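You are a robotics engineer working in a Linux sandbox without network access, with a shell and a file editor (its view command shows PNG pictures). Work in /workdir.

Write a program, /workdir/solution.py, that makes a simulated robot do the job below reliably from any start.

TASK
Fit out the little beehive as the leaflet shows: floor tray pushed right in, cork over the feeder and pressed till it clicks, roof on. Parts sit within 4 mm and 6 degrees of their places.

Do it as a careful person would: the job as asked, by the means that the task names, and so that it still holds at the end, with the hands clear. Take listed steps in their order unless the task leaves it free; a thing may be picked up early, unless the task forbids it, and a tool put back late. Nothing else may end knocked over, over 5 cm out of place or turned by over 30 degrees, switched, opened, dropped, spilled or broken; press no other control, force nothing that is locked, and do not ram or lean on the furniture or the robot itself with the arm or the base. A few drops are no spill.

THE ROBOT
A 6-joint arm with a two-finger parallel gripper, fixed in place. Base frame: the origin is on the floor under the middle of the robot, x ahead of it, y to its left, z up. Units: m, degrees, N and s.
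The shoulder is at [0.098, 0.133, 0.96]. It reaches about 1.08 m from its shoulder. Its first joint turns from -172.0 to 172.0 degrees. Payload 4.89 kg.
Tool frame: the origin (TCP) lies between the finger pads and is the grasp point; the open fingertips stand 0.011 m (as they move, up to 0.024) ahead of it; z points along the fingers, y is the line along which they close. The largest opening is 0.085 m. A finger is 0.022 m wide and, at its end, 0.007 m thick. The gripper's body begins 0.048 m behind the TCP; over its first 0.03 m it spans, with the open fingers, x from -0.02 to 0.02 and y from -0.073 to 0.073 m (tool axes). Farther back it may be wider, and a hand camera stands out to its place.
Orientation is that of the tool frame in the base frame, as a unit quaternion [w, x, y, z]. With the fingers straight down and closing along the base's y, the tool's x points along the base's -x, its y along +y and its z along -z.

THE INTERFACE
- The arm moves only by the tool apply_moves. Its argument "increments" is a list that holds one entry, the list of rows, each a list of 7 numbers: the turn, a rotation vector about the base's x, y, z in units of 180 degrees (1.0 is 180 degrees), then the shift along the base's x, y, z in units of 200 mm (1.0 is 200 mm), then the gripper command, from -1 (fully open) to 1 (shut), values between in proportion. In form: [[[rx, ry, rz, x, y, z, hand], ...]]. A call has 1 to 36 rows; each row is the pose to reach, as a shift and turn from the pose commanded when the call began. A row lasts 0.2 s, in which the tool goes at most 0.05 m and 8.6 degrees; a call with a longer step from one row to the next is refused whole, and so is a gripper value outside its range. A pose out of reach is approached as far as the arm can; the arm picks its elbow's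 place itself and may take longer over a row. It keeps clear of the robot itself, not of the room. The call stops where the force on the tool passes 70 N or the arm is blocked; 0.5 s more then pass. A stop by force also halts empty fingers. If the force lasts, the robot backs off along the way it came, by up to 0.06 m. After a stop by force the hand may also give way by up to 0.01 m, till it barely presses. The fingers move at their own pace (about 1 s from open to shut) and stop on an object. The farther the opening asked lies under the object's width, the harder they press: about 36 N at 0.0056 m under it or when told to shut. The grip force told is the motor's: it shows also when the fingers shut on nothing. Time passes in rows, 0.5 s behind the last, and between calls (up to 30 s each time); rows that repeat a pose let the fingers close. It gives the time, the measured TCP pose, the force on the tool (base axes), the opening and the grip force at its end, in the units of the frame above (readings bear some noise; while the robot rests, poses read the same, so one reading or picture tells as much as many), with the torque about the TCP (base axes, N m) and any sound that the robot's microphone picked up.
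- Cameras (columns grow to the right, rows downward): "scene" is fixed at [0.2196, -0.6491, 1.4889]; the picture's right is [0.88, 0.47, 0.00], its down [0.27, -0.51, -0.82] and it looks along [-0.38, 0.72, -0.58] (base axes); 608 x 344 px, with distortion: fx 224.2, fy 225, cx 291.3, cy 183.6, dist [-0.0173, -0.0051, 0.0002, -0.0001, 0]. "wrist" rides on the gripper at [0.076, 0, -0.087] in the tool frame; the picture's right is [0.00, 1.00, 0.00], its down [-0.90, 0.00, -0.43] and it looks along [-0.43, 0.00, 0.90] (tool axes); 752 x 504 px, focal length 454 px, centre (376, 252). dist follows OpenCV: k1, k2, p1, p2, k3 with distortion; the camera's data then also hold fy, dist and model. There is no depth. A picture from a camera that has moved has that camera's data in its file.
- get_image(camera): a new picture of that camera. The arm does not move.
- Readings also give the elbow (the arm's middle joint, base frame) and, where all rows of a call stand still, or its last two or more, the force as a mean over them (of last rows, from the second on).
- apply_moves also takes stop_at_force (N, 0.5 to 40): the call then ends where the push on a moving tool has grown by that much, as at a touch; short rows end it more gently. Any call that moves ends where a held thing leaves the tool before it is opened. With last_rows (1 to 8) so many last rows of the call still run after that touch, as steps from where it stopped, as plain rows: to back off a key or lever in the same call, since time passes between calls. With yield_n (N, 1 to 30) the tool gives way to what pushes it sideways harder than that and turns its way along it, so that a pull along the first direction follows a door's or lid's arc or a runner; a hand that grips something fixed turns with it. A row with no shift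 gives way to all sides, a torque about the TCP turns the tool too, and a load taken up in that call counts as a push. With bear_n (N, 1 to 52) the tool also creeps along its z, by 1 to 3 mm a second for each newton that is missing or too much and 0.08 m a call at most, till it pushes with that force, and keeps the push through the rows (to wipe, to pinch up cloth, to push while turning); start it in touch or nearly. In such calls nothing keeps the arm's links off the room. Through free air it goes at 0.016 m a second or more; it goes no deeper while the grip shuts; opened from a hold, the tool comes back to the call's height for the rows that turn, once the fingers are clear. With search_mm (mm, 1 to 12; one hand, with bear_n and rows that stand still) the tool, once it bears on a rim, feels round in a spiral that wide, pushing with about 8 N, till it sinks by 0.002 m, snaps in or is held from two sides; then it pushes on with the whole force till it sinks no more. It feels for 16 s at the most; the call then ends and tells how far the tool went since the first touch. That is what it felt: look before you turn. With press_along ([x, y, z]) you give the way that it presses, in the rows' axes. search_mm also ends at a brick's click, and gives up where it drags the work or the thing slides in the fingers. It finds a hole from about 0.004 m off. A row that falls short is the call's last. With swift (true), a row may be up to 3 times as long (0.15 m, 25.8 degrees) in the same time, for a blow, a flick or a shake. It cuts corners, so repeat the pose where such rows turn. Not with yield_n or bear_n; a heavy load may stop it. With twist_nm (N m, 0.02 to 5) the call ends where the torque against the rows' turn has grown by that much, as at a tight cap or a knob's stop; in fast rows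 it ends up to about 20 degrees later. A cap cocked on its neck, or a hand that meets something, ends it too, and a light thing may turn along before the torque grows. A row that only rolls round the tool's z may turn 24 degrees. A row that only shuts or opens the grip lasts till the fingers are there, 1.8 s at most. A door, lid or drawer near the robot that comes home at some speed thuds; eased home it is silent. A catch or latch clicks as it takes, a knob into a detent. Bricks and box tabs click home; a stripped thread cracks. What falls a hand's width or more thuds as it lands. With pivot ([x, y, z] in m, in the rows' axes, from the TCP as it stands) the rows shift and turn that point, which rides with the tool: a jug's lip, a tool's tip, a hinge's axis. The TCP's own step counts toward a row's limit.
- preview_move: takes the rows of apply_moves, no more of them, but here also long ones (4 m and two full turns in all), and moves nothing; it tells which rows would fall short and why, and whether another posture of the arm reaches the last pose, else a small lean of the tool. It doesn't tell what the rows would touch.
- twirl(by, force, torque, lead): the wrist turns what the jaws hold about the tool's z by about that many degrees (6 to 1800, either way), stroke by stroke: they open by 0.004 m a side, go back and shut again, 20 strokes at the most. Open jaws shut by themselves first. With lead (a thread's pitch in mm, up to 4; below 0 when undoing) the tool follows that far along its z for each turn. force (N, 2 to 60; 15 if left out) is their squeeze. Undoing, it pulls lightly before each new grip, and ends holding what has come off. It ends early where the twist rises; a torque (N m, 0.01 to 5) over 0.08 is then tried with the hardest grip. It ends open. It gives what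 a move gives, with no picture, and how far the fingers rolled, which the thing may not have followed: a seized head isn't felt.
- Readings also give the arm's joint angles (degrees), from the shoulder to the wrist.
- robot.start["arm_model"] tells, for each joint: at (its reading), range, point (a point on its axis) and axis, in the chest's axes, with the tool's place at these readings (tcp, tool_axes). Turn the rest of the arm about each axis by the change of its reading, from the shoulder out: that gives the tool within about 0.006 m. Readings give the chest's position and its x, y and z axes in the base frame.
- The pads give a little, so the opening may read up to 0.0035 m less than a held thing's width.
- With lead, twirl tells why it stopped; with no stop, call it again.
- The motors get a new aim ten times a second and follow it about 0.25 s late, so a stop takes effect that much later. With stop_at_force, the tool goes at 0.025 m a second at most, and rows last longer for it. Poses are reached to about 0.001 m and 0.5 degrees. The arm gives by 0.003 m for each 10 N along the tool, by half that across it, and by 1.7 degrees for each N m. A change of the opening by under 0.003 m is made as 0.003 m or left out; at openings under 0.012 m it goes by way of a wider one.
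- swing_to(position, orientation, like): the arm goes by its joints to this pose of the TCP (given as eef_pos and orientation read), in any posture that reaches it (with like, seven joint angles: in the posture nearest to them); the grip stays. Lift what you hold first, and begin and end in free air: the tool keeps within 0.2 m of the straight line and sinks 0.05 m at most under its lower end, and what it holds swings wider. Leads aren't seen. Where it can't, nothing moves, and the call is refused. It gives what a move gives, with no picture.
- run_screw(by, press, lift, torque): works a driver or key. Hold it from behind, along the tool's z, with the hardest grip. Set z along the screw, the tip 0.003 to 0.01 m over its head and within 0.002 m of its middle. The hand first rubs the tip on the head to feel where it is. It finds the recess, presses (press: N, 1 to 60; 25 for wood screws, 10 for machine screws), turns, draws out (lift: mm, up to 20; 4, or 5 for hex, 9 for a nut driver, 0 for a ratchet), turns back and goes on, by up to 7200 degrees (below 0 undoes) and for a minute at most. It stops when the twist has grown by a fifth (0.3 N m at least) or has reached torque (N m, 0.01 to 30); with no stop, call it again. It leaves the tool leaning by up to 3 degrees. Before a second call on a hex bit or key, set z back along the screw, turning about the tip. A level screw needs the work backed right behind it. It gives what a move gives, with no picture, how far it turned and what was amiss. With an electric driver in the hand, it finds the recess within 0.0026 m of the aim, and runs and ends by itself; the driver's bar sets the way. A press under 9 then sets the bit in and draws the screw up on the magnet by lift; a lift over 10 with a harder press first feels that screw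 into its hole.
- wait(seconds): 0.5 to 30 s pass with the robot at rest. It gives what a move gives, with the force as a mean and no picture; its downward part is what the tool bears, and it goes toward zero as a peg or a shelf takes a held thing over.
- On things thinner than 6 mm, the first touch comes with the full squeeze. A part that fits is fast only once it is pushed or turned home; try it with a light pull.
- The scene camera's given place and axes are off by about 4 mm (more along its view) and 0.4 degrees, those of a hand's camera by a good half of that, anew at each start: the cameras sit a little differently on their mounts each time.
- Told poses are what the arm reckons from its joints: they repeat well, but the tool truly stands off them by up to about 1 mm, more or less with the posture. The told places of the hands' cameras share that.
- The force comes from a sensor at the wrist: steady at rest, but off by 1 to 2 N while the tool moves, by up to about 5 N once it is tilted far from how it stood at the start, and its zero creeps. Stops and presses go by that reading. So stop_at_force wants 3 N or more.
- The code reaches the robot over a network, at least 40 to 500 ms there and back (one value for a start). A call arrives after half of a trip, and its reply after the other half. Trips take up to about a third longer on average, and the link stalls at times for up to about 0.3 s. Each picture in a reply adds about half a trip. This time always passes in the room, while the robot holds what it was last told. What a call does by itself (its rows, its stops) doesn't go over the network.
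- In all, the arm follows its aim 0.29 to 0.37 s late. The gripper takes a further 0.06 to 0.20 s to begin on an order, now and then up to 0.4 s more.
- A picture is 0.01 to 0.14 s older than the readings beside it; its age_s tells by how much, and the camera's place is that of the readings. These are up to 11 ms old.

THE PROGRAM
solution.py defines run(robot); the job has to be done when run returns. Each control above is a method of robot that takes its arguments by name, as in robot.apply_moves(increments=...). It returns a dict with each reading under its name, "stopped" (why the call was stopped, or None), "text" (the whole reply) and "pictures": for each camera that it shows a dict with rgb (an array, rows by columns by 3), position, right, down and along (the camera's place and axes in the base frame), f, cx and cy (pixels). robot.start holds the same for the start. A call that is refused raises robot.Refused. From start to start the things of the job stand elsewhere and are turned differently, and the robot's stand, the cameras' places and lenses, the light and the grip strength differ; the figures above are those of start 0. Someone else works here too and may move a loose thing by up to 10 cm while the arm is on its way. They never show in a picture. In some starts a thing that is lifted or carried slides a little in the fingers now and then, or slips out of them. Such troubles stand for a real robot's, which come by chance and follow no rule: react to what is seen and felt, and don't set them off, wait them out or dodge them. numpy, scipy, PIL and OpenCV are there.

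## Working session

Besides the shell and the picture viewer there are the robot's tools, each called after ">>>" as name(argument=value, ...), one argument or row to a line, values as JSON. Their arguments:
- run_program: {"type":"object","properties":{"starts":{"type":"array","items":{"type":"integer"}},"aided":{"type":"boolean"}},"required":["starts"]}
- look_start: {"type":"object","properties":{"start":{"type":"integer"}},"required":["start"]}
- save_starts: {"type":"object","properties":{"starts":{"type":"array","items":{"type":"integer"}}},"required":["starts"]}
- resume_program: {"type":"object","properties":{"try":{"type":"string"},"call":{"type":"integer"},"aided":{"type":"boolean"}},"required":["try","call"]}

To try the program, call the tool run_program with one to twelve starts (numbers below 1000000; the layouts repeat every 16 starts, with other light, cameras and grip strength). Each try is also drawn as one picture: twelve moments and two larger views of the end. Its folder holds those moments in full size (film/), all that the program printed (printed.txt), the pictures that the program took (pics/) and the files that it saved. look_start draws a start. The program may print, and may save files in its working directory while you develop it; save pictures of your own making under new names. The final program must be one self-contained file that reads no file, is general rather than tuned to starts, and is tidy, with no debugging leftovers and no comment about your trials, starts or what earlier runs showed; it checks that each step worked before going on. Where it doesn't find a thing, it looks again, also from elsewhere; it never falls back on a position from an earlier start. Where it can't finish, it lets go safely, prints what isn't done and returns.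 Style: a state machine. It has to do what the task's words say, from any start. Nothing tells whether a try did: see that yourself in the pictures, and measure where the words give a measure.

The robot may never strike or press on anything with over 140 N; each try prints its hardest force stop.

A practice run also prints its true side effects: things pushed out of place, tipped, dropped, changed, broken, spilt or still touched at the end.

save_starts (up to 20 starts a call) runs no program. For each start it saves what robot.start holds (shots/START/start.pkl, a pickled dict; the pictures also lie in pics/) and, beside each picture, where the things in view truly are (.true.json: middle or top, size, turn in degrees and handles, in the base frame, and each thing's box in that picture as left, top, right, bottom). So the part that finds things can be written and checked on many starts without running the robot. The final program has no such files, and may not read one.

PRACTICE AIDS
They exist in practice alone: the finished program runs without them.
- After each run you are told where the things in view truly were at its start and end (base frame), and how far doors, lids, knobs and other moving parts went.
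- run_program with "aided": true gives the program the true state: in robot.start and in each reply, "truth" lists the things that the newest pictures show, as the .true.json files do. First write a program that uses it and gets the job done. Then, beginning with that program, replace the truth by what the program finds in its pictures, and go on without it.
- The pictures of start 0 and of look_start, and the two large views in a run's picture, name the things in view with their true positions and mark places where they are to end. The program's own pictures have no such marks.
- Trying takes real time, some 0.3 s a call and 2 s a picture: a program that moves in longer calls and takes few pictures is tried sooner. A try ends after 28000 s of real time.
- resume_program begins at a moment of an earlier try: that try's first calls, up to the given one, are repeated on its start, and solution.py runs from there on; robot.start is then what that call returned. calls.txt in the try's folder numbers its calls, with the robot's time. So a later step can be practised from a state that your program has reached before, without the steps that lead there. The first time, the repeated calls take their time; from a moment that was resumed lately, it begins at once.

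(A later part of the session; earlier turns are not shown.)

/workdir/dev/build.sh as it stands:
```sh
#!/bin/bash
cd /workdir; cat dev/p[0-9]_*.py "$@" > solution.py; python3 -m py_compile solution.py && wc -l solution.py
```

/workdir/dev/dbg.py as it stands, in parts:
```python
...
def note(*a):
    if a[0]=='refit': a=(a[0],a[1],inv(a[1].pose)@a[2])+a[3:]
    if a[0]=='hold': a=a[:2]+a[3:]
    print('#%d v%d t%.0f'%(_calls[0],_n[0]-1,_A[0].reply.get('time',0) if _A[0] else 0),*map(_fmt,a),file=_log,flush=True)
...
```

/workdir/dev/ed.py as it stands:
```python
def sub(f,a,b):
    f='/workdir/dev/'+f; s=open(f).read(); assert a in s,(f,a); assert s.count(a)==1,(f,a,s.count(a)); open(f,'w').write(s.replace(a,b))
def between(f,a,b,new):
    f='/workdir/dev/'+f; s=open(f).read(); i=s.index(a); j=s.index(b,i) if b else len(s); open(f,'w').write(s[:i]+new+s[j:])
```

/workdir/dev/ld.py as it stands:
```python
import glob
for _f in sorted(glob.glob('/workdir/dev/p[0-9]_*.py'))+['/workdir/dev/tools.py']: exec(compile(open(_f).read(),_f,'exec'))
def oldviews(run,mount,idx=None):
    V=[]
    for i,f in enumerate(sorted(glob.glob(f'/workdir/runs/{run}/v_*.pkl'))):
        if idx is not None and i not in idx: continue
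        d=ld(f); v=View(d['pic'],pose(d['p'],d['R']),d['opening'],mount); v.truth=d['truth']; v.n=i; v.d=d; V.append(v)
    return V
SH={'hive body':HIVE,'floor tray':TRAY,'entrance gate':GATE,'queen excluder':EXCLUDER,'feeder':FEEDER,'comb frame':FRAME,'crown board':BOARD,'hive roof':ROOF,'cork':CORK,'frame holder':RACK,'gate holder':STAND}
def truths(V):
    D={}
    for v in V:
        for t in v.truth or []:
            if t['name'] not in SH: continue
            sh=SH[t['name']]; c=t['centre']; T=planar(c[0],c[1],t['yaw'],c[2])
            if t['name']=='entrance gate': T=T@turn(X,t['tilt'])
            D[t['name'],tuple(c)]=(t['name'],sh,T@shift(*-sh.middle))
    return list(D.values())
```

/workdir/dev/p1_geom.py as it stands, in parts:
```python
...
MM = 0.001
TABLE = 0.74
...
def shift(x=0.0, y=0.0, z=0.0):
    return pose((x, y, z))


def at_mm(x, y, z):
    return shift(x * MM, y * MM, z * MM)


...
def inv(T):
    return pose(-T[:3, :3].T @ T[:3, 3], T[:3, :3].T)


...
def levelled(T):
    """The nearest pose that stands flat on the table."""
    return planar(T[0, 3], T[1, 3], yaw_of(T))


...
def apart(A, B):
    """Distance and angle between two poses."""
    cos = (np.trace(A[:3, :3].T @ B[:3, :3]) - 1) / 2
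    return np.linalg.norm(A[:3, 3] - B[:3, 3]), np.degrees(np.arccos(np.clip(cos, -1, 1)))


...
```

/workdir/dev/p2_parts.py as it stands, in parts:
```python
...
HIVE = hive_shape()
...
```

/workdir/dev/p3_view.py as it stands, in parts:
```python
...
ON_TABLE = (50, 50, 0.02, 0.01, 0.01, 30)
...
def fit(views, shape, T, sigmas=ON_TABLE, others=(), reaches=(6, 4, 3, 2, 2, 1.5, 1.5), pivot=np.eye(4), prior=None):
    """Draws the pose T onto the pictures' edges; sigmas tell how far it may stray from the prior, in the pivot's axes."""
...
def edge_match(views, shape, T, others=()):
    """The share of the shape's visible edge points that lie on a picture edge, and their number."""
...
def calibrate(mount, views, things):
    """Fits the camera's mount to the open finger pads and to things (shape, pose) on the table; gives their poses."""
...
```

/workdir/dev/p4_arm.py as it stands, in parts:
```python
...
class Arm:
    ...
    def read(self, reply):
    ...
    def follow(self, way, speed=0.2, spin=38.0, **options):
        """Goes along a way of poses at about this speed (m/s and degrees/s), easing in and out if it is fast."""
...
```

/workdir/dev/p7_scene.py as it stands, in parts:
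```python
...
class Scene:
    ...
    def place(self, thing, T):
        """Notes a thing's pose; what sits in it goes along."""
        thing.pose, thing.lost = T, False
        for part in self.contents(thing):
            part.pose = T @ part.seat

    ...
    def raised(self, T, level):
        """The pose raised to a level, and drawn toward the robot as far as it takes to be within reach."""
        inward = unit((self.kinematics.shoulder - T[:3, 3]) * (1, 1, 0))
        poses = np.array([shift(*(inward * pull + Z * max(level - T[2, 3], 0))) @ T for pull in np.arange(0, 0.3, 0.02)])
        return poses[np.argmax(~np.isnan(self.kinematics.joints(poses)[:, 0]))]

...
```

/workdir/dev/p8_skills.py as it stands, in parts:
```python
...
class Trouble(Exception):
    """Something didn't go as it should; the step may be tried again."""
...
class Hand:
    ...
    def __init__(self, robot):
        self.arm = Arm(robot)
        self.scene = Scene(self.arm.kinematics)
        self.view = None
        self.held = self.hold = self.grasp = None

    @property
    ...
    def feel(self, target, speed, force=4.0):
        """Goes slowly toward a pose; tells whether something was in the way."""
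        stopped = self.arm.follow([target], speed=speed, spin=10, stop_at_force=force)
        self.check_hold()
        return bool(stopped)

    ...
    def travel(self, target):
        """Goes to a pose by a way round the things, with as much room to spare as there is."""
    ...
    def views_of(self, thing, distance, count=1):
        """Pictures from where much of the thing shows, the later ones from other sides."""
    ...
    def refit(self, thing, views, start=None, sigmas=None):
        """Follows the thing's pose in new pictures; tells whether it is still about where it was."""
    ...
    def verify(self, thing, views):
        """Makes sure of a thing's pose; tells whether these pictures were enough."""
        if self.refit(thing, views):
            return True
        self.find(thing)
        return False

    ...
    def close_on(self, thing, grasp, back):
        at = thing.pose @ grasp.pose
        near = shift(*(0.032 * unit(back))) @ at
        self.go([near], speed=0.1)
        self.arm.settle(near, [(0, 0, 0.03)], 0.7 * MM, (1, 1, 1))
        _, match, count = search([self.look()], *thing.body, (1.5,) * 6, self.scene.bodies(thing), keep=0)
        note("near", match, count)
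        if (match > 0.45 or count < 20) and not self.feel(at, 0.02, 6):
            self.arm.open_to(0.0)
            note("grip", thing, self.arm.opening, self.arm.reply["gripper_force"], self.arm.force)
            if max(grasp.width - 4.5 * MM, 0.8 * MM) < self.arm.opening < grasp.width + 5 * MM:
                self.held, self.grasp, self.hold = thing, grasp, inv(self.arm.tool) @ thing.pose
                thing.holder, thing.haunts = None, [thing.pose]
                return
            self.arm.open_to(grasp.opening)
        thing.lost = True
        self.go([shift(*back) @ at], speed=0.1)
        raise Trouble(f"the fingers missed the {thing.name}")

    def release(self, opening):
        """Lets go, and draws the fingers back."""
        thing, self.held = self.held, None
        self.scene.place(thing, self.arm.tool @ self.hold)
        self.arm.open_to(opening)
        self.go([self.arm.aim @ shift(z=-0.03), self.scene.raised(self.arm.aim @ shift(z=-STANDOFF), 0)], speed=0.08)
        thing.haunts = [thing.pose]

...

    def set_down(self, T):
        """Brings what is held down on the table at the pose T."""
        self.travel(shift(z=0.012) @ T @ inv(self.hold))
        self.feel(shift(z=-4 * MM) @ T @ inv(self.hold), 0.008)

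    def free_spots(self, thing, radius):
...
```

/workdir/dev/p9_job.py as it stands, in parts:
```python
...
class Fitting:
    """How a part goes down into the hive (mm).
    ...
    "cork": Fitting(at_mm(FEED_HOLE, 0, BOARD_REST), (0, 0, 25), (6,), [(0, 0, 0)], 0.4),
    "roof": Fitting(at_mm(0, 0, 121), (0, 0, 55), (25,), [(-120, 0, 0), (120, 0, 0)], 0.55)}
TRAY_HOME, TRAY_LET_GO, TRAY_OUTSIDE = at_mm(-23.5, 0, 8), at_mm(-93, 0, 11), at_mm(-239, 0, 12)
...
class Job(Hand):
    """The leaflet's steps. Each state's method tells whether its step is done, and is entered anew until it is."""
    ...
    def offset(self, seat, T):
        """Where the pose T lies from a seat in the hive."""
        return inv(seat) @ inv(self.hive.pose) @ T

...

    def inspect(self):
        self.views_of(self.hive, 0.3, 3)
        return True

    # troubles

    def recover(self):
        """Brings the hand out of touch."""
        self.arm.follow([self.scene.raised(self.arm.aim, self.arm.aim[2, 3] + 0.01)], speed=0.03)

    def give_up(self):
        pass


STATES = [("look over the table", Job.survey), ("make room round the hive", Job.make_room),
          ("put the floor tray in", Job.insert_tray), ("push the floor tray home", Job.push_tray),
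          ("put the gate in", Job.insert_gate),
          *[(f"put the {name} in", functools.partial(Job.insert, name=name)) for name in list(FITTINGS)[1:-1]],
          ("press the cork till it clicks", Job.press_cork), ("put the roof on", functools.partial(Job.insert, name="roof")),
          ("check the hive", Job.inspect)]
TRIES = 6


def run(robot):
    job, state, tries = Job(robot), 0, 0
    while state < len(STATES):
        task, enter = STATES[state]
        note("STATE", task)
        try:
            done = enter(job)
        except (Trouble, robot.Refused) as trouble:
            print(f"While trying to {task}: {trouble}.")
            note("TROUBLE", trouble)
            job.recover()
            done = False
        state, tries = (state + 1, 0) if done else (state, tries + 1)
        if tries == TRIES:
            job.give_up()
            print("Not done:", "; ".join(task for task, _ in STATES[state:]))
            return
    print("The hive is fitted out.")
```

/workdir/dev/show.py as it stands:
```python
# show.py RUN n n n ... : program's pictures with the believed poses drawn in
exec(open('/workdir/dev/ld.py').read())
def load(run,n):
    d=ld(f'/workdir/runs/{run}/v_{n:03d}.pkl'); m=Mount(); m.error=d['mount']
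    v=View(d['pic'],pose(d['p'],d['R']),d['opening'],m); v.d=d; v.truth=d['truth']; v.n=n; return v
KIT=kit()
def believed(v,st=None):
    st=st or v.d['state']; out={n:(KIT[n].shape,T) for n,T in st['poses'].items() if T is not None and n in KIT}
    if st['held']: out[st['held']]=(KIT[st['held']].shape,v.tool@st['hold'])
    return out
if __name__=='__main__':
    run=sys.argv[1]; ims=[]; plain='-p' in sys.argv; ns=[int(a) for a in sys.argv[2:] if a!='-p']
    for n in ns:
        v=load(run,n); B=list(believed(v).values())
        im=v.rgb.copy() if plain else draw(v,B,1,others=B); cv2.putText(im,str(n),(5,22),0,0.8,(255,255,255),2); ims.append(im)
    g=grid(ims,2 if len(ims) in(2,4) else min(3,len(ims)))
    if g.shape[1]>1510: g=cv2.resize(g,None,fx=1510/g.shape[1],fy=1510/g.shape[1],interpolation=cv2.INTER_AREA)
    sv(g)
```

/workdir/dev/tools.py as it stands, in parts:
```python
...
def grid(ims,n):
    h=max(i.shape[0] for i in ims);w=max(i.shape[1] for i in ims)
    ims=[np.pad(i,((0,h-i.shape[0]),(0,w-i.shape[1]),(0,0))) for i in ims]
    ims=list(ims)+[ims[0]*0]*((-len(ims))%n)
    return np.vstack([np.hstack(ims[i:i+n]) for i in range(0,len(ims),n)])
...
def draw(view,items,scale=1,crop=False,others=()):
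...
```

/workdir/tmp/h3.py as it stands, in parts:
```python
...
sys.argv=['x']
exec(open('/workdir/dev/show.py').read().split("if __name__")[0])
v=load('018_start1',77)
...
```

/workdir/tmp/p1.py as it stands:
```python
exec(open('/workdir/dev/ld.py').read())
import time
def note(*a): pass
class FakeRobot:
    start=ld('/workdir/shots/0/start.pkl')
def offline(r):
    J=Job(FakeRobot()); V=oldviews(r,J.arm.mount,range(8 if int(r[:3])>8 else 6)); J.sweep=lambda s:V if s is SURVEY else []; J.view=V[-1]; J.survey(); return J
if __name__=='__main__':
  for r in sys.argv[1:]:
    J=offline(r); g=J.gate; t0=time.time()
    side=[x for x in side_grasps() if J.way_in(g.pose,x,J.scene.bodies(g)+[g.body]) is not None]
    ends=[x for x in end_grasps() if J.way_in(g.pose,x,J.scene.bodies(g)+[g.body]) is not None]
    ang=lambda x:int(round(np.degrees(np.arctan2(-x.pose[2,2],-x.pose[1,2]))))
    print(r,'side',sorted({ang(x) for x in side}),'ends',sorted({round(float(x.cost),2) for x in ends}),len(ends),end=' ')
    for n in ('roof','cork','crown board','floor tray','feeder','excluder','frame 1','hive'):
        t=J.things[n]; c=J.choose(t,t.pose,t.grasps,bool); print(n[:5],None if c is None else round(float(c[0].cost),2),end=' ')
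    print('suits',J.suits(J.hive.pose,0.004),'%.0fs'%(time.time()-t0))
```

```bash
cd /workdir; export OMP_NUM_THREADS=1; python3 - <<'E'
exec(open('/workdir/dev/ed.py').read())
sub('p9_job.py','Fitting(at_mm(0, 0, 121), (0, 0, 55), (25,)','Fitting(at_mm(0, 0, 129), (0, 0, 45), (17,)')
sub('p8_skills.py','''        self.held = self.hold = self.grasp = None
''','''        self.held = self.hold = self.grasp = self.origin = None
''')
sub('p8_skills.py','''                thing.holder, thing.haunts = None, [thing.pose]
''','''                self.origin, thing.holder, thing.haunts = thing.pose, None, [thing.pose]
''')
sub('p8_skills.py','''        self.travel(shift(z=0.012) @ T @ inv(self.hold))
        self.feel(shift(z=-4 * MM) @ T @ inv(self.hold), 0.008)
''','''        self.travel(shift(z=height) @ T @ inv(self.hold))
        self.feel(shift(z=-4 * MM) @ T @ inv(self.hold), 0.008)

    def put_back(self):
        """Returns what is held to where it was taken from."""
        self.set_down(self.origin, 0.03)
        self.release(self.grasp.opening)
''')
sub('p8_skills.py','def set_down(self, T):','def set_down(self, T, height=0.012):')
between('p9_job.py','    def inspect(self):','STATES = ','''    def inspect(self):
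        """Looks the hive over from three sides; what shows of its parts has to be in place."""
        hive, views = self.hive, self.views_of(self.hive, 0.3, 3)
        if not self.verify(hive, views):
            return False
        for part in (self.tray, self.gate, self.things["roof"]):
            if self.refit(part, views, sigmas=(2, 2, 2, 1, 1, 1)):
                distance, angle = apart(hive.pose @ part.seat, part.pose)
                note("inspect", part, self.offset(part.seat, part.pose))
                if distance > 4 * MM or angle > 6:
                    raise Trouble(f"the {part.name} isn't in its place")
        return True

    # troubles

    def recover(self):
        """Brings the hand out of touch."""
        self.arm.follow([self.scene.raised(self.arm.aim, self.arm.aim[2, 3] + 0.01)], speed=0.03)

    def leave_off(self):
        """Lets go of what is held where it is safe, and takes the hand up out of the way."""
        try:
            if self.held is not None:
                self.put_back()
        except Trouble:
            if self.held is not None:
                self.arm.follow([shift(z=-0.4) @ self.arm.aim], speed=0.02, stop_at_force=4)
                self.release(self.grasp.opening)
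        self.arm.follow([self.scene.raised(self.arm.aim, TABLE + 0.35)], speed=0.1)


''')
between('p9_job.py','def run(robot):',None,'''def run(robot):
    job, state, tries = Job(robot), 0, 0
    while state < len(STATES) and tries < TRIES:
        task, enter = STATES[state]
        note("STATE", task)
        try:
            done = enter(job)
        except (Trouble, robot.Refused) as trouble:
            print(f"While trying to {task}: {trouble}.")
            note("TROUBLE", trouble)
            job.recover()
            done = False
        state, tries = (state + 1, 0) if done else (state, tries + 1)
    job.leave_off()
    left = [task for task, _ in STATES[state:]]
    print(f"Not done: {'; '.join(left)}." if left else "The hive is fitted out.")
''')
sub('p9_job.py','TRIES = 6','TRIES = 5')
E
dev/build.sh dev/dbg.py; python3 tmp/p1.py 011_start1 009_start0 008_start2 008_start19 008_start5 008_start22 008_start8 008_start25 008_start13 008_start31
```

```text
1766 solution.py
011_start1 side [-16, -12, -8, -4, 0, 4, 8, 12, 20] ends [1.5, 1.7, 1.76, 1.88, 1.96, 1.99, 2.06, 2.08, 2.13, 2.19, 2.23, 2.26, 2.33, 2.43] 42 roof 0.26 cork 0.44 crown 0.0 floor 0.0 feede 0.0 exclu 0.0 frame 0.0 hive 0.0 suits True 1s
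009_start0 side [-8] ends [] 0 roof 0.0 cork 0.0 crown 0.0 floor 0.0 feede 0.0 exclu 0.0 frame 0.0 hive 0.0 suits False 1s
008_start2 side [-24, -20, -16, -12, -8, -4, 0, 4, 8, 12, 20, 28, 36, 44, 52, 60] ends [1.76, 1.88, 1.96, 1.99, 2.06, 2.08, 2.19, 2.26] 36 roof 0.0 cork 0.0 crown 0.0 floor 0.0 feede 0.0 exclu 0.0 frame 0.0 hive 0.0 suits False 2s
008_start19 side [] ends [1.88, 1.96, 1.99, 2.08, 2.19] 7 roof 0.52 cork 0.0 crown 0.0 floor 0.0 feede 0.0 exclu 0.0 frame 0.0 hive 0.0 suits True 1s
008_start5 side [] ends [1.0, 1.2, 1.4] 24 roof 0.26 cork 0.0 crown 0.0 floor 0.0 feede 0.0 exclu 0.0 frame 0.0 hive 0.0 suits True 1s
008_start22 side [] ends [1.0, 1.2, 1.99, 2.06, 2.13, 2.19, 2.23, 2.26, 2.33, 2.43] 46 roof 0.26 cork 0.0 crown 0.0 floor 0.0 feede 0.0 exclu 0.0 frame 0.0 hive 0.0 suits False 2s
008_start8 side [] ends [1.0, 1.2, 1.4, 1.88, 1.96, 1.99, 2.06, 2.08, 2.13, 2.19, 2.23, 2.26, 2.33, 2.43] 75 roof 0.0 cork 0.0 crown 0.0 floor 0.0 feede 0.0 exclu 0.0 frame 0.0 hive 0.0 suits False 2s
008_start25 side [] ends [2.26] 1 roof 0.0 cork 0.0 crown 0.0 floor 0.0 feede 0.0 exclu 0.0 frame 0.0 hive 0.0 suits True 1s
008_start13 side [28, 36, 44, 52, 60, 68, 76] ends [1.76, 1.88, 1.96, 1.99, 2.06, 2.08, 2.13, 2.19, 2.23, 2.26, 2.33, 2.43] 30 roof 0.0 cork 0.0 crown 0.0 floor 0.0 feede 0.0 exclu 0.0 frame 0.0 hive 0.0 suits False 2s
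008_start31 side [-12, -8, -4, 0] ends [] 0 roof 0.91 cork 0.26 crown 0.0 floor 0.0 feede 0.0 exclu 0.0 frame 0.0 hive 0.0 suits False 1s
```

>>> run_program(
  starts=[2,5,13,0],
  aided=true,
)

```text
start 2: the program ran to its end; ended at 692 s after 314 calls; force stops 0; side effects: none; picture: runs/019_start2/film.png
truly, at the start (base frame, m): hive body middle [0.525, 0.225, 0.813], turned -132.0 degrees; floor tray middle [0.318, 0.373, 0.754], turned -57.0 degrees; entrance gate middle [0.84, -0.232, 0.745], turned 137.0 degrees; queen excluder middle [0.71, -0.056, 0.803], turned -52.0 degrees; feeder middle [0.192, 0.641, 0.792], turned 75.0 degrees; comb frame middle [0.605, 0.078, 0.798], turned -52.0 degrees; comb frame middle [0.631, 0.045, 0.798], turned -52.0 degrees; comb frame middle [0.657, 0.012, 0.798], turned -52.0 degrees; comb frame middle [0.683, -0.021, 0.798], turned -52.0 degrees; crown board middle [0.435, 0.57, 0.751], turned 147.0 degrees; hive roof middle [0.864, 0.104, 0.778], turned -36.0 degrees; cork middle [0.959, -0.121, 0.75], turned -171.0 degrees; frame holder middle [0.658, 0.011, 0.754], turned -52.0 degrees
truly, at the end (base frame, m): hive body middle [0.567, 0.265, 0.813], turned -43.0 degrees; entrance gate middle [0.483, 0.251, 0.802], turned -43.0 degrees; hive roof middle [0.578, 0.275, 0.908], turned -43.0 degrees; leaflet middle [0.831, 0.493, 0.873], turned -40.0 degrees; frame holder middle [0.658, 0.011, 0.754], turned -52.0 degrees
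While trying to make room round the hive: the fingers missed the hive.
The hive is fitted out.

start 5: the program ran to its end; ended at 156 s after 54 calls; force stops 0; side effects: none; picture: runs/019_start5/film.png
truly, at the start (base frame, m): hive body middle [0.692, 0.183, 0.813], turned -49.0 degrees; floor tray middle [0.448, 0.37, 0.754], turned 130.0 degrees; entrance gate middle [0.965, -0.221, 0.753], turned 35.0 degrees; queen excluder middle [0.888, -0.111, 0.803], turned -44.0 degrees; feeder middle [0.399, 0.608, 0.792], turned 107.0 degrees; comb frame middle [0.766, 0.008, 0.798], turned -44.0 degrees; comb frame middle [0.796, -0.021, 0.798], turned -44.0 degrees; comb frame middle [0.826, -0.051, 0.798], turned -44.0 degrees; comb frame middle [0.856, -0.08, 0.798], turned -44.0 degrees; crown board middle [0.589, 0.491, 0.751], turned -37.0 degrees; hive roof middle [0.979, 0.041, 0.778], turned -45.0 degrees; cork middle [0.858, -0.229, 0.75], turned 95.0 degrees
truly, at the end (base frame, m): hive body middle [0.692, 0.183, 0.813], turned -49.0 degrees; floor tray middle [0.689, 0.211, 0.762], turned -49.0 degrees; entrance gate middle [0.965, -0.221, 0.753], turned 35.0 degrees; queen excluder middle [0.888, -0.111, 0.803], turned -44.0 degrees; feeder middle [0.399, 0.608, 0.792], turned 107.0 degrees; comb frame middle [0.766, 0.008, 0.798], turned -44.0 degrees; comb frame middle [0.796, -0.021, 0.798], turned -44.0 degrees; comb frame middle [0.826, -0.051, 0.798], turned -44.0 degrees; comb frame middle [0.856, -0.08, 0.798], turned -44.0 degrees; crown board middle [0.589, 0.491, 0.751], turned -37.0 degrees; hive roof middle [0.979, 0.041, 0.778], turned -45.0 degrees; cork middle [0.858, -0.229, 0.75], turned 95.0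 degrees
While trying to put the gate in: the gate can't be taken.
While trying to put the gate in: the gate can't be taken.
While trying to put the gate in: the gate can't be taken.
While trying to put the gate in: the gate can't be taken.
While trying to put the gate in: the gate can't be taken.
Not done: put the gate in; put the excluder in; put the feeder in; put the frame 1 in; put the frame 2 in; put the frame 3 in; put the frame 4 in; put the crown board in; put the cork in; press the cork till it clicks; put the roof on; check the hive.

start 13: the program ran to its end; ended at 206 s after 80 calls; force stops 0; side effects: none; picture: runs/019_start13/film.png
truly, at the start (base frame, m): hive body middle [0.557, 0.288, 0.813], turned 65.0 degrees; floor tray middle [0.342, 0.45, 0.754], turned -51.0 degrees; entrance gate middle [0.613, -0.063, 0.745], turned 10.0 degrees; queen excluder middle [0.739, -0.039, 0.803], turned -45.0 degrees; feeder middle [0.241, 0.351, 0.792], turned 56.0 degrees; comb frame middle [0.619, 0.081, 0.798], turned -45.0 degrees; comb frame middle [0.648, 0.052, 0.798], turned -45.0 degrees; comb frame middle [0.678, 0.022, 0.798], turned -45.0 degrees; comb frame middle [0.708, -0.008, 0.798], turned -45.0 degrees; crown board middle [0.44, 0.66, 0.751], turned -53.0 degrees; hive roof middle [0.923, 0.043, 0.778], turned -55.0 degrees; cork middle [0.862, -0.132, 0.75], turned 45.0 degrees; frame holder middle [0.679, 0.021, 0.754], turned -45.0 degrees; gate holder middle [0.817, -0.074, 0.753], turned 45.0 degrees
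truly, at the end (base frame, m): hive body middle [0.58, 0.288, 0.813], turned 65.0 degrees; floor tray middle [0.342, 0.45, 0.754], turned -51.0 degrees; entrance gate middle [0.613, -0.063, 0.745], turned 10.0 degrees; queen excluder middle [0.739, -0.039, 0.803], turned -45.0 degrees; feeder middle [0.241, 0.351, 0.792], turned 56.0 degrees; comb frame middle [0.619, 0.081, 0.798], turned -45.0 degrees; comb frame middle [0.648, 0.052, 0.798], turned -45.0 degrees; comb frame middle [0.678, 0.022, 0.798], turned -45.0 degrees; comb frame middle [0.708, -0.008, 0.798], turned -45.0 degrees; crown board middle [0.44, 0.66, 0.751], turned -53.0 degrees; hive roof middle [0.923, 0.043, 0.778], turned -55.0 degrees; cork middle [0.862, -0.132, 0.75], turned 45.0 degrees; leaflet middle [0.778, 0.48, 0.873], turned -46.0 degrees
Not done: make room round the hive; put the floor tray in; push the floor tray home; put the gate in; put the excluder in; put the feeder in; put the frame 1 in; put the frame 2 in; put the frame 3 in; put the frame 4 in; put the crown board in; put the cork in; press the cork till it clicks; put the roof on; check the hive.

start 0: the program ran to its end; ended at 210 s after 80 calls; force stops 0; side effects: none; picture: runs/019_start0/film.png
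truly, at the start (base frame, m): hive body middle [0.678, 0.342, 0.813], turned -145.0 degrees; floor tray middle [0.457, 0.458, 0.754], turned -175.0 degrees; entrance gate middle [1.038, 0.057, 0.745], turned 47.0 degrees; queen excluder middle [0.81, 0.032, 0.803], turned -45.0 degrees; feeder middle [0.298, 0.607, 0.792], turned 149.0 degrees; comb frame middle [0.689, 0.152, 0.798], turned -45.0 degrees; comb frame middle [0.719, 0.122, 0.798], turned -45.0 degrees; comb frame middle [0.749, 0.093, 0.798], turned -45.0 degrees; comb frame middle [0.779, 0.063, 0.798], turned -45.0 degrees; crown board middle [0.528, 0.697, 0.751], turned 134.0 degrees; hive roof middle [0.908, 0.194, 0.778], turned 137.0 degrees; cork middle [0.852, -0.119, 0.75], turned 36.0 degrees; frame holder middle [0.75, 0.092, 0.754], turned -45.0 degrees; gate holder middle [0.887, -0.003, 0.753], turned 45.0 degrees
truly, at the end (base frame, m): hive body middle [0.679, 0.364, 0.813], turned 65.0 degrees; floor tray middle [0.457, 0.458, 0.754], turned -175.0 degrees; entrance gate middle [1.038, 0.057, 0.745], turned 47.0 degrees; queen excluder middle [0.81, 0.032, 0.803], turned -45.0 degrees; feeder middle [0.298, 0.607, 0.792], turned 149.0 degrees; comb frame middle [0.689, 0.152, 0.798], turned -45.0 degrees; comb frame middle [0.719, 0.122, 0.798], turned -45.0 degrees; comb frame middle [0.749, 0.093, 0.798], turned -45.0 degrees; comb frame middle [0.779, 0.063, 0.798], turned -45.0 degrees; crown board middle [0.528, 0.697, 0.751], turned 134.0 degrees; hive roof middle [0.908, 0.194, 0.778], turned 137.0 degrees; cork middle [0.852, -0.119, 0.75], turned 36.0 degrees; leaflet middle [0.898, 0.567, 0.873], turned -47.0 degrees; frame holder middle [0.75, 0.092, 0.754],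 turned -45.0 degrees
Not done: make room round the hive; put the floor tray in; push the floor tray home; put the gate in; put the excluder in; put the feeder in; put the frame 1 in; put the frame 2 in; put the frame 3 in; put the frame 4 in; put the crown board in; put the cork in; press the cork till it clicks; put the roof on; check the hive.
```

```bash
ls /workdir/runs | tail -5
```

```text
018_start1
019_start0
019_start13
019_start2
019_start5
```

```bash
cd /workdir; for s in 13 0; do head -30 runs/019_start$s/log.txt | cut -c1-170; echo; done; grep -v "settle\|refit hive\|grasp " runs/019_start2/log.txt | cut -c1-140 | grep -v "hold\|near 0.[6-9]\|grip\|refit" ; head -22 runs/019_start2/log.txt | cut -c1-150
```

```text
#1 v-1 t0 STATE look over the table
#17 v7 t26 STATE make room round the hive
#17 v7 t26 hive to [564.6 294.9 740.0|0.0 0.0 64.9] [544.6 294.9 739.9|-0.0 -0.0 64.9]
#17 v7 t26 grasp hive [0.0 -62.0 134.5|0.0 180.0 0.0] 0 [-0.    0.    0.09]
#20 v8 t57 refit hive [-0.8 0.5 -0.6|0.0 0.0 -0.0] 0.7618 296
#21 v8 t60 settle 0 [0.142 0.372 0.412]
#22 v9 t60 near 0.7478 156
#24 v9 t65 grip hive 0.012 39.1 [ 0.58 -0.61  0.78]
#36 v12 t90 refit hive [0.5 -1.7 -0.3|-0.0 0.0 0.2] 0.4987 1641
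#40 v14 t100 refit hive [0.2 -3.0 -0.3|-0.1 0.0 0.2] 0.682 1159
#40 v14 t100 found hive [567.3 293.8 739.7|-0.1 -0.0 65.1]
#40 v14 t100 STATE make room round the hive
#46 v17 t118 refit hive [-0.4 0.1 -0.1|0.0 -0.0 0.0] 0.5349 1896
#50 v19 t126 refit hive [0.0 -0.1 -0.1|-0.0 0.0 -0.0] 0.6795 1157
#50 v19 t126 found hive [567.5 293.8 739.6|-0.1 -0.0 65.1]
#50 v19 t126 STATE make room round the hive
#56 v22 t144 refit hive [-0.6 0.3 -0.0|0.0 -0.0 0.1] 0.5379 1891
#60 v24 t152 refit hive [-0.2 -0.1 -0.0|0.0 -0.0 -0.0] 0.6953 1158
#60 v24 t152 found hive [567.5 293.6 739.6|-0.1 -0.0 65.1]
#60 v24 t152 STATE make room round the hive
#66 v27 t169 refit hive [-0.3 0.5 -0.0|0.0 -0.0 0.1] 0.5033 1900
#70 v29 t177 refit hive [0.2 0.3 -0.2|-0.0 0.0 0.0] 0.6708 1159
#70 v29 t177 found hive [567.3 293.9 739.4|-0.1 -0.0 65.1]
#70 v29 t177 STATE make room round the hive
#76 v32 t195 refit hive [-0.6 0.2 0.3|0.0 -0.0 0.0] 0.5303 1899
#80 v34 t203 refit hive [-0.0 -0.1 0.4|-0.0 0.0 0.0] 0.6637 1157
#80 v34 t203 found hive [567.4 293.8 739.8|-0.1 -0.0 65.1]

#1 v-1 t0 STATE look over the table
#17 v7 t24 STATE make room round the hive
#17 v7 t24 hive to [666.5 370.1 740.0|0.0 0.0 64.9] [686.5 330.1 739.9|0.1 0.1 -145.1]
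#17 v7 t24 grasp hive [0.0 62.0 134.5|180.0 0.0 0.0] 0 [-0.   -0.    0.09]
#20 v8 t55 refit hive [0.1 -0.0 -0.0|0.0 -0.1 -0.1] 0.7985 247
#21 v8 t57 settle 0 [0.464 0.046 0.19 ]
#22 v9 t57 near 0.8107 108
#24 v9 t62 grip hive 0.0121 35.7 [ 0.25 -0.73  0.37]
#36 v12 t94 refit hive [0.4 2.7 0.5|-0.0 -0.0 -0.1] 0.5342 1630
#40 v14 t102 refit hive [1.2 2.2 0.6|0.0 -0.0 -0.2] 0.5334 1410
#40 v14 t102 found hive [665.0 372.3 740.8|0.0 -0.1 64.7]
#40 v14 t102 STATE make room round the hive
#46 v17 t119 refit hive [-0.4 -0.7 -0.1|0.0 0.1 -0.0] 0.4898 1847
#50 v19 t129 refit hive [-0.5 -0.6 0.0|0.0 0.1 -0.0] 0.6185 1316
#50 v19 t129 found hive [665.2 371.6 740.8|0.0 -0.0 64.7]
#50 v19 t129 STATE make room round the hive
#56 v22 t145 refit hive [-0.0 -0.2 -0.2|0.0 -0.0 0.0] 0.4785 1840
#60 v24 t155 refit hive [0.3 0.6 -0.2|0.0 -0.0 0.0] 0.5754 1421
#60 v24 t155 found hive [664.9 372.1 740.6|0.0 -0.0 64.7]
#60 v24 t155 STATE make room round the hive
#66 v27 t171 refit hive [-0.2 -0.5 0.1|-0.0 0.0 -0.0] 0.486 1840
#70 v29 t181 refit hive [-0.1 -0.7 0.1|-0.0 0.0 -0.0] 0.6346 1310
#70 v29 t181 found hive [665.4 371.7 740.6|0.0 -0.0 64.7]
#70 v29 t181 STATE make room round the hive
#76 v32 t197 refit hive [-0.2 -0.2 -0.1|-0.0 0.0 0.0] 0.4798 1840
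#80 v34 t207 refit hive [0.3 0.3 -0.3|0.0 -0.0 0.0] 0.5429 1421
#80 v34 t207 found hive [665.3 372.5 740.4|0.1 -0.2 64.7]

#1 v-1 t0 STATE look over the table
#17 v7 t24 STATE make room round the hive
#17 v7 t24 hive to [576.3 275.1 740.0|0.0 0.0 -42.2] [536.3 215.1 739.9|0.0 -0.0 -132.2]
#22 v9 t59 near 0.1295 116
#23 v9 t61 TROUBLE the fingers missed the hive
#24 v9 t62 STATE make room round the hive
#24 v9 t62 hive to [576.0 275.0 740.0|0.0 0.0 -42.2] [536.0 215.0 739.7|0.0 -0.0 -132.2]
#29 v11 t72 found hive [571.4 272.7 739.9|0.1 -0.1 -132.4]
#48 v16 t112 mount [-0.329 -0.751 -1.061 -0.057 -0.023 -0.113] [577.7 275.6 739.9|0.0 -0.0 -42.5]
#48 v16 t112 STATE put the floor tray in
#62 v20 t154 tray in [-25.8 -0.3 -0.0|0.1 -0.2 -0.1]
#71 v22 t184 tray in [0.2 0.9 0.7|0.0 -0.1 -0.0]
#73 v22 t187 STATE push the floor tray home
#81 v24 t208 tray home -0.003162 True [-0.1 0.4 -0.9|-0.0 -0.3 -0.0]
#81 v24 t208 STATE put the gate in
#97 v28 t251 STATE put the gate in
#110 v31 t286 lowered gate [0.0 0.6 0.1|0.1 -0.1 -0.1]
#113 v32 t289 sits gate True [-0.2 0.9 -0.8|0.2 -0.1 0.2]
#113 v32 t289 STATE put the excluder in
#138 v37 t339 lowered excluder [-0.1 1.0 0.4|0.3 0.0 0.2]
#141 v38 t343 sits excluder True [0.5 -0.2 0.3|0.0 -0.2 -0.1]
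#141 v38 t343 STATE put the feeder in
#163 v43 t392 lowered feeder [0.2 -0.3 0.2|-0.0 -0.1 -0.2]
#166 v44 t396 sits feeder True [-0.7 0.6 -0.7|0.7 0.0 0.0]
#166 v44 t396 STATE put the frame 1 in
#180 v48 t426 lowered frame 1 [-0.7 0.5 5.0|-0.0 0.3 -0.1]
#183 v49 t430 sits frame 1 True [-0.2 1.2 1.6|-0.1 -0.0 -0.0]
#183 v49 t430 STATE put the frame 2 in
#197 v53 t459 lowered frame 2 [0.5 0.6 4.9|0.3 -0.2 0.1]
#200 v54 t463 sits frame 2 True [0.3 1.5 1.6|-0.1 0.0 0.0]
#200 v54 t463 STATE put the frame 3 in
#216 v58 t496 lowered frame 3 [0.9 0.2 4.3|0.1 -0.3 -0.0]
#219 v59 t500 sits frame 3 True [0.1 0.6 2.2|-0.1 0.0 0.0]
#219 v59 t500 STATE put the frame 4 in
#233 v63 t532 lowered frame 4 [-0.4 0.5 4.6|0.1 0.2 0.0]
#236 v64 t535 sits frame 4 True [0.3 1.1 1.6|-0.1 0.0 -0.0]
#236 v64 t535 STATE put the crown board in
#253 v68 t569 lowered crown board [-0.0 0.4 -0.9|-0.0 -0.2 0.1]
#258 v69 t578 sits crown board True [0.1 0.4 -1.1|-0.1 -0.1 0.0]
#258 v69 t578 STATE put the cork in
#272 v73 t606 lowered cork [0.6 -0.2 0.9|-0.2 0.1 -0.1]
#275 v74 t610 sits cork True [0.3 0.2 0.8|0.1 0.1 0.0]
#275 v74 t610 STATE press the cork till it clicks
#280 v75 t621    reply stopped in row 25: the force on the tool changed by as much as was asked; the commanded pose now lies on the row's li
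#280 v75 t621 press 22 [0.3 -0.2 -0.4|0.1 -0.0 -0.1] [ 1.4 -0.7  2.1]
#286 v77 t633 STATE put the roof on
#303 v82 t664 lowered roof [-0.1 -0.4 1.3|-0.2 -0.0 -0.0]
#308 v83 t674 sits roof True [-0.4 0.9 -0.6|0.4 -0.1 0.0]
#308 v83 t674 STATE check the hive
#314 v86 t688 inspect floor tray [2.7 0.2 0.4|-0.2 -0.5 -0.1]
#1 v-1 t0 STATE look over the table
#17 v7 t24 STATE make room round the hive
#17 v7 t24 hive to [576.3 275.1 740.0|0.0 0.0 -42.2] [536.3 215.1 739.9|0.0 -0.0 -132.2]
#17 v7 t24 grasp hive [0.0 62.0 134.5|180.0 0.0 0.0] 0 [-0.    0.    0.09]
#20 v8 t57 refit hive [0.3 -0.2 -0.2|-0.0 0.0 -0.0] 0.765 246
#21 v8 t59 settle 0 [0.068 0.486 0.303]
#22 v9 t59 near 0.1295 116
#23 v9 t61 TROUBLE the fingers missed the hive
#24 v9 t62 STATE make room round the hive
#24 v9 t62 hive to [576.0 275.0 740.0|0.0 0.0 -42.2] [536.0 215.0 739.7|0.0 -0.0 -132.2]
#29 v11 t72 found hive [571.4 272.7 739.9|0.1 -0.1 -132.4]
#29 v11 t72 grasp hive [0.0 62.0 134.5|180.0 0.0 0.0] 0 [-0.    0.    0.09]
#32 v12 t78 refit hive [-0.0 -0.2 -0.5|-0.1 -0.0 0.0] 0.7413 252
#33 v12 t80 settle 0 [0.238 0.07  0.227]
#34 v13 t80 near 0.8116 112
#36 v13 t84 grip hive 0.012 33.5 [ 1.2  -0.67  1.64]
#48 v16 t112 refit hive [0.8 1.4 -0.2|0.0 -0.0 -0.2] 0.6025 1781
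#48 v16 t112 mount [-0.329 -0.751 -1.061 -0.057 -0.023 -0.113] [577.7 275.6 739.9|0.0 -0.0 -42.5]
#48 v16 t112 STATE put the floor tray in
#48 v16 t112 grasp floor tray [-101.6 0.0 30.0|127.3 -127.3 0.0] 0 [-0.    0.    0.09]
#51 v17 t122 refit floor tray [-0.2 0.6 0.3|0.0 0.0 -0.1] 0.7559 185
#52 v17 t124 settle 0 [0.081 0.03  0.249]
```

View /workdir/runs/019_start2/film.png

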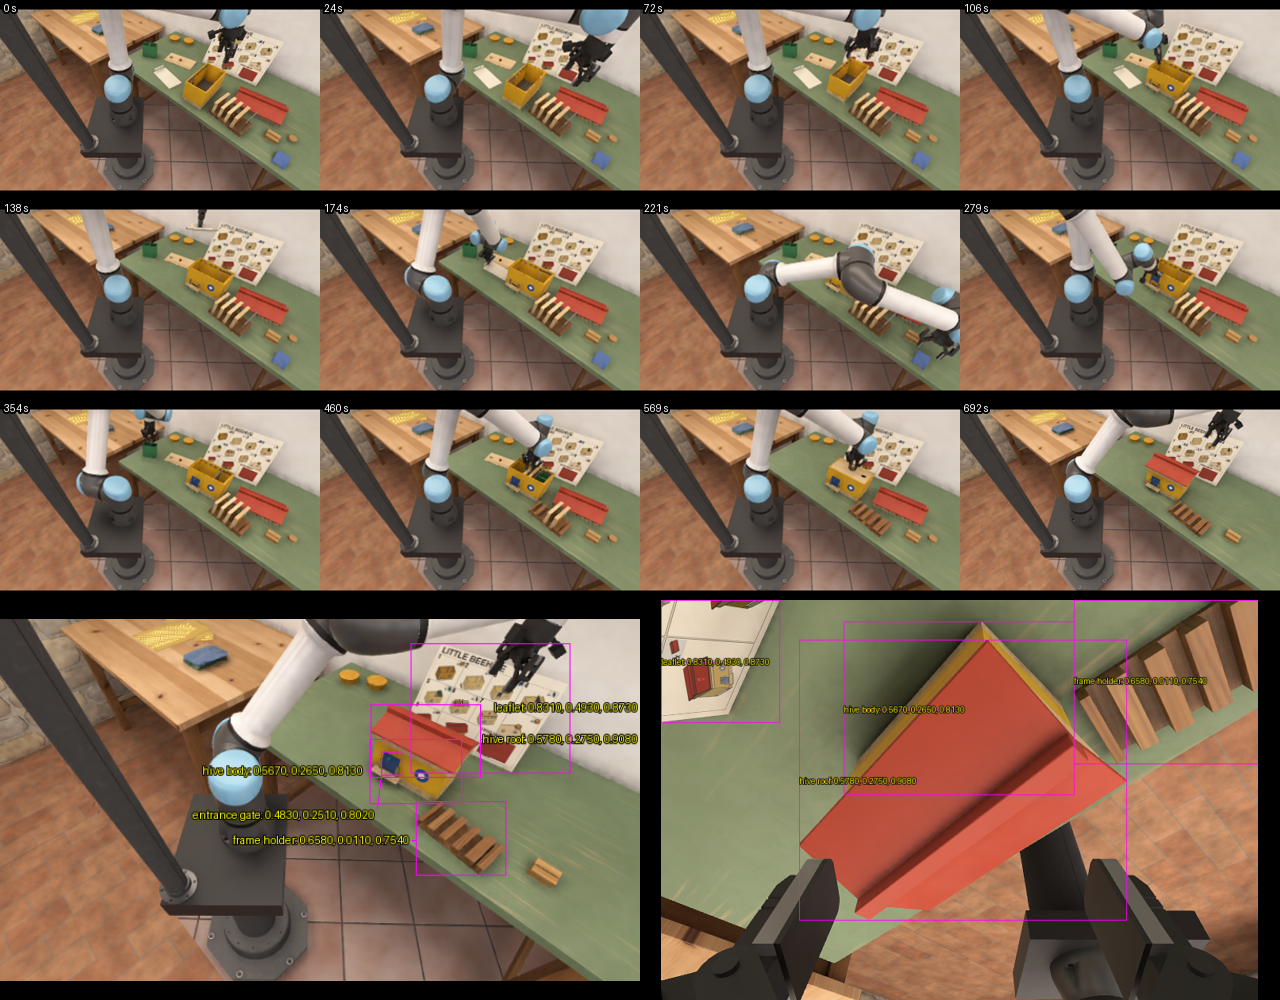

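```bash
cd /workdir; export OMP_NUM_THREADS=1
cat > tmp/k1.py <<'E'
import sys
sys.argv=['x']
exec(open('/workdir/dev/show.py').read().split("if __name__")[0])
def note(*a): pass
ims=[]
for run in ('019_start13','019_start0'):
    V=[load(run,n) for n in (15,16,17)]; m=V[0].mount
    for v in V: v.mount=m
    B=believed(V[0]); H=B.pop('hive')[1]; others=list(B.values())
    H=fit(V,HIVE,levelled(H),ON_TABLE,others)
    print(run,m.error*np.r_[[1000]*3,[57.3]*3],[np.round(edge_match([v],HIVE,H,others),2) for v in V])
    ims.append(draw(V[0],[(HIVE,H)],1,others=others))
    H=calibrate(m,V,[(HIVE,H)])[0]
    print(run,m.error*np.r_[[1000]*3,[57.3]*3],[np.round(edge_match([v],HIVE,H,others),2) for v in V])
    ims.append(draw(V[0],[(HIVE,H)],1,others=others))
sv(grid(ims,2))
E
python3 tmp/k1.py
```

```text
019_start13 [-0.4481  0.2601  1.1769  0.2141 -0.0179  0.0536] [array([  0.7, 506. ]), array([  0.33, 750.  ]), array([  0.6, 635. ])]
019_start13 [-0.5255  0.5954  0.5478  0.2611 -0.1559  0.2486] [array([  0.79, 500.  ]), array([  0.66, 752.  ]), array([  0.67, 638.  ])]
019_start0 [-0.3471 -0.2135  2.3163  0.068  -0.1275 -0.162 ] [array([  0.67, 749.  ]), array([  0.16, 599.  ]), array([  0.32, 498.  ])]
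019_start0 [-1.0506 -0.3793  1.7767  0.202   0.1367 -0.4441] [array([  0.73, 752.  ]), array([  0.76, 596.  ]), array([  0.78, 499.  ])]
```

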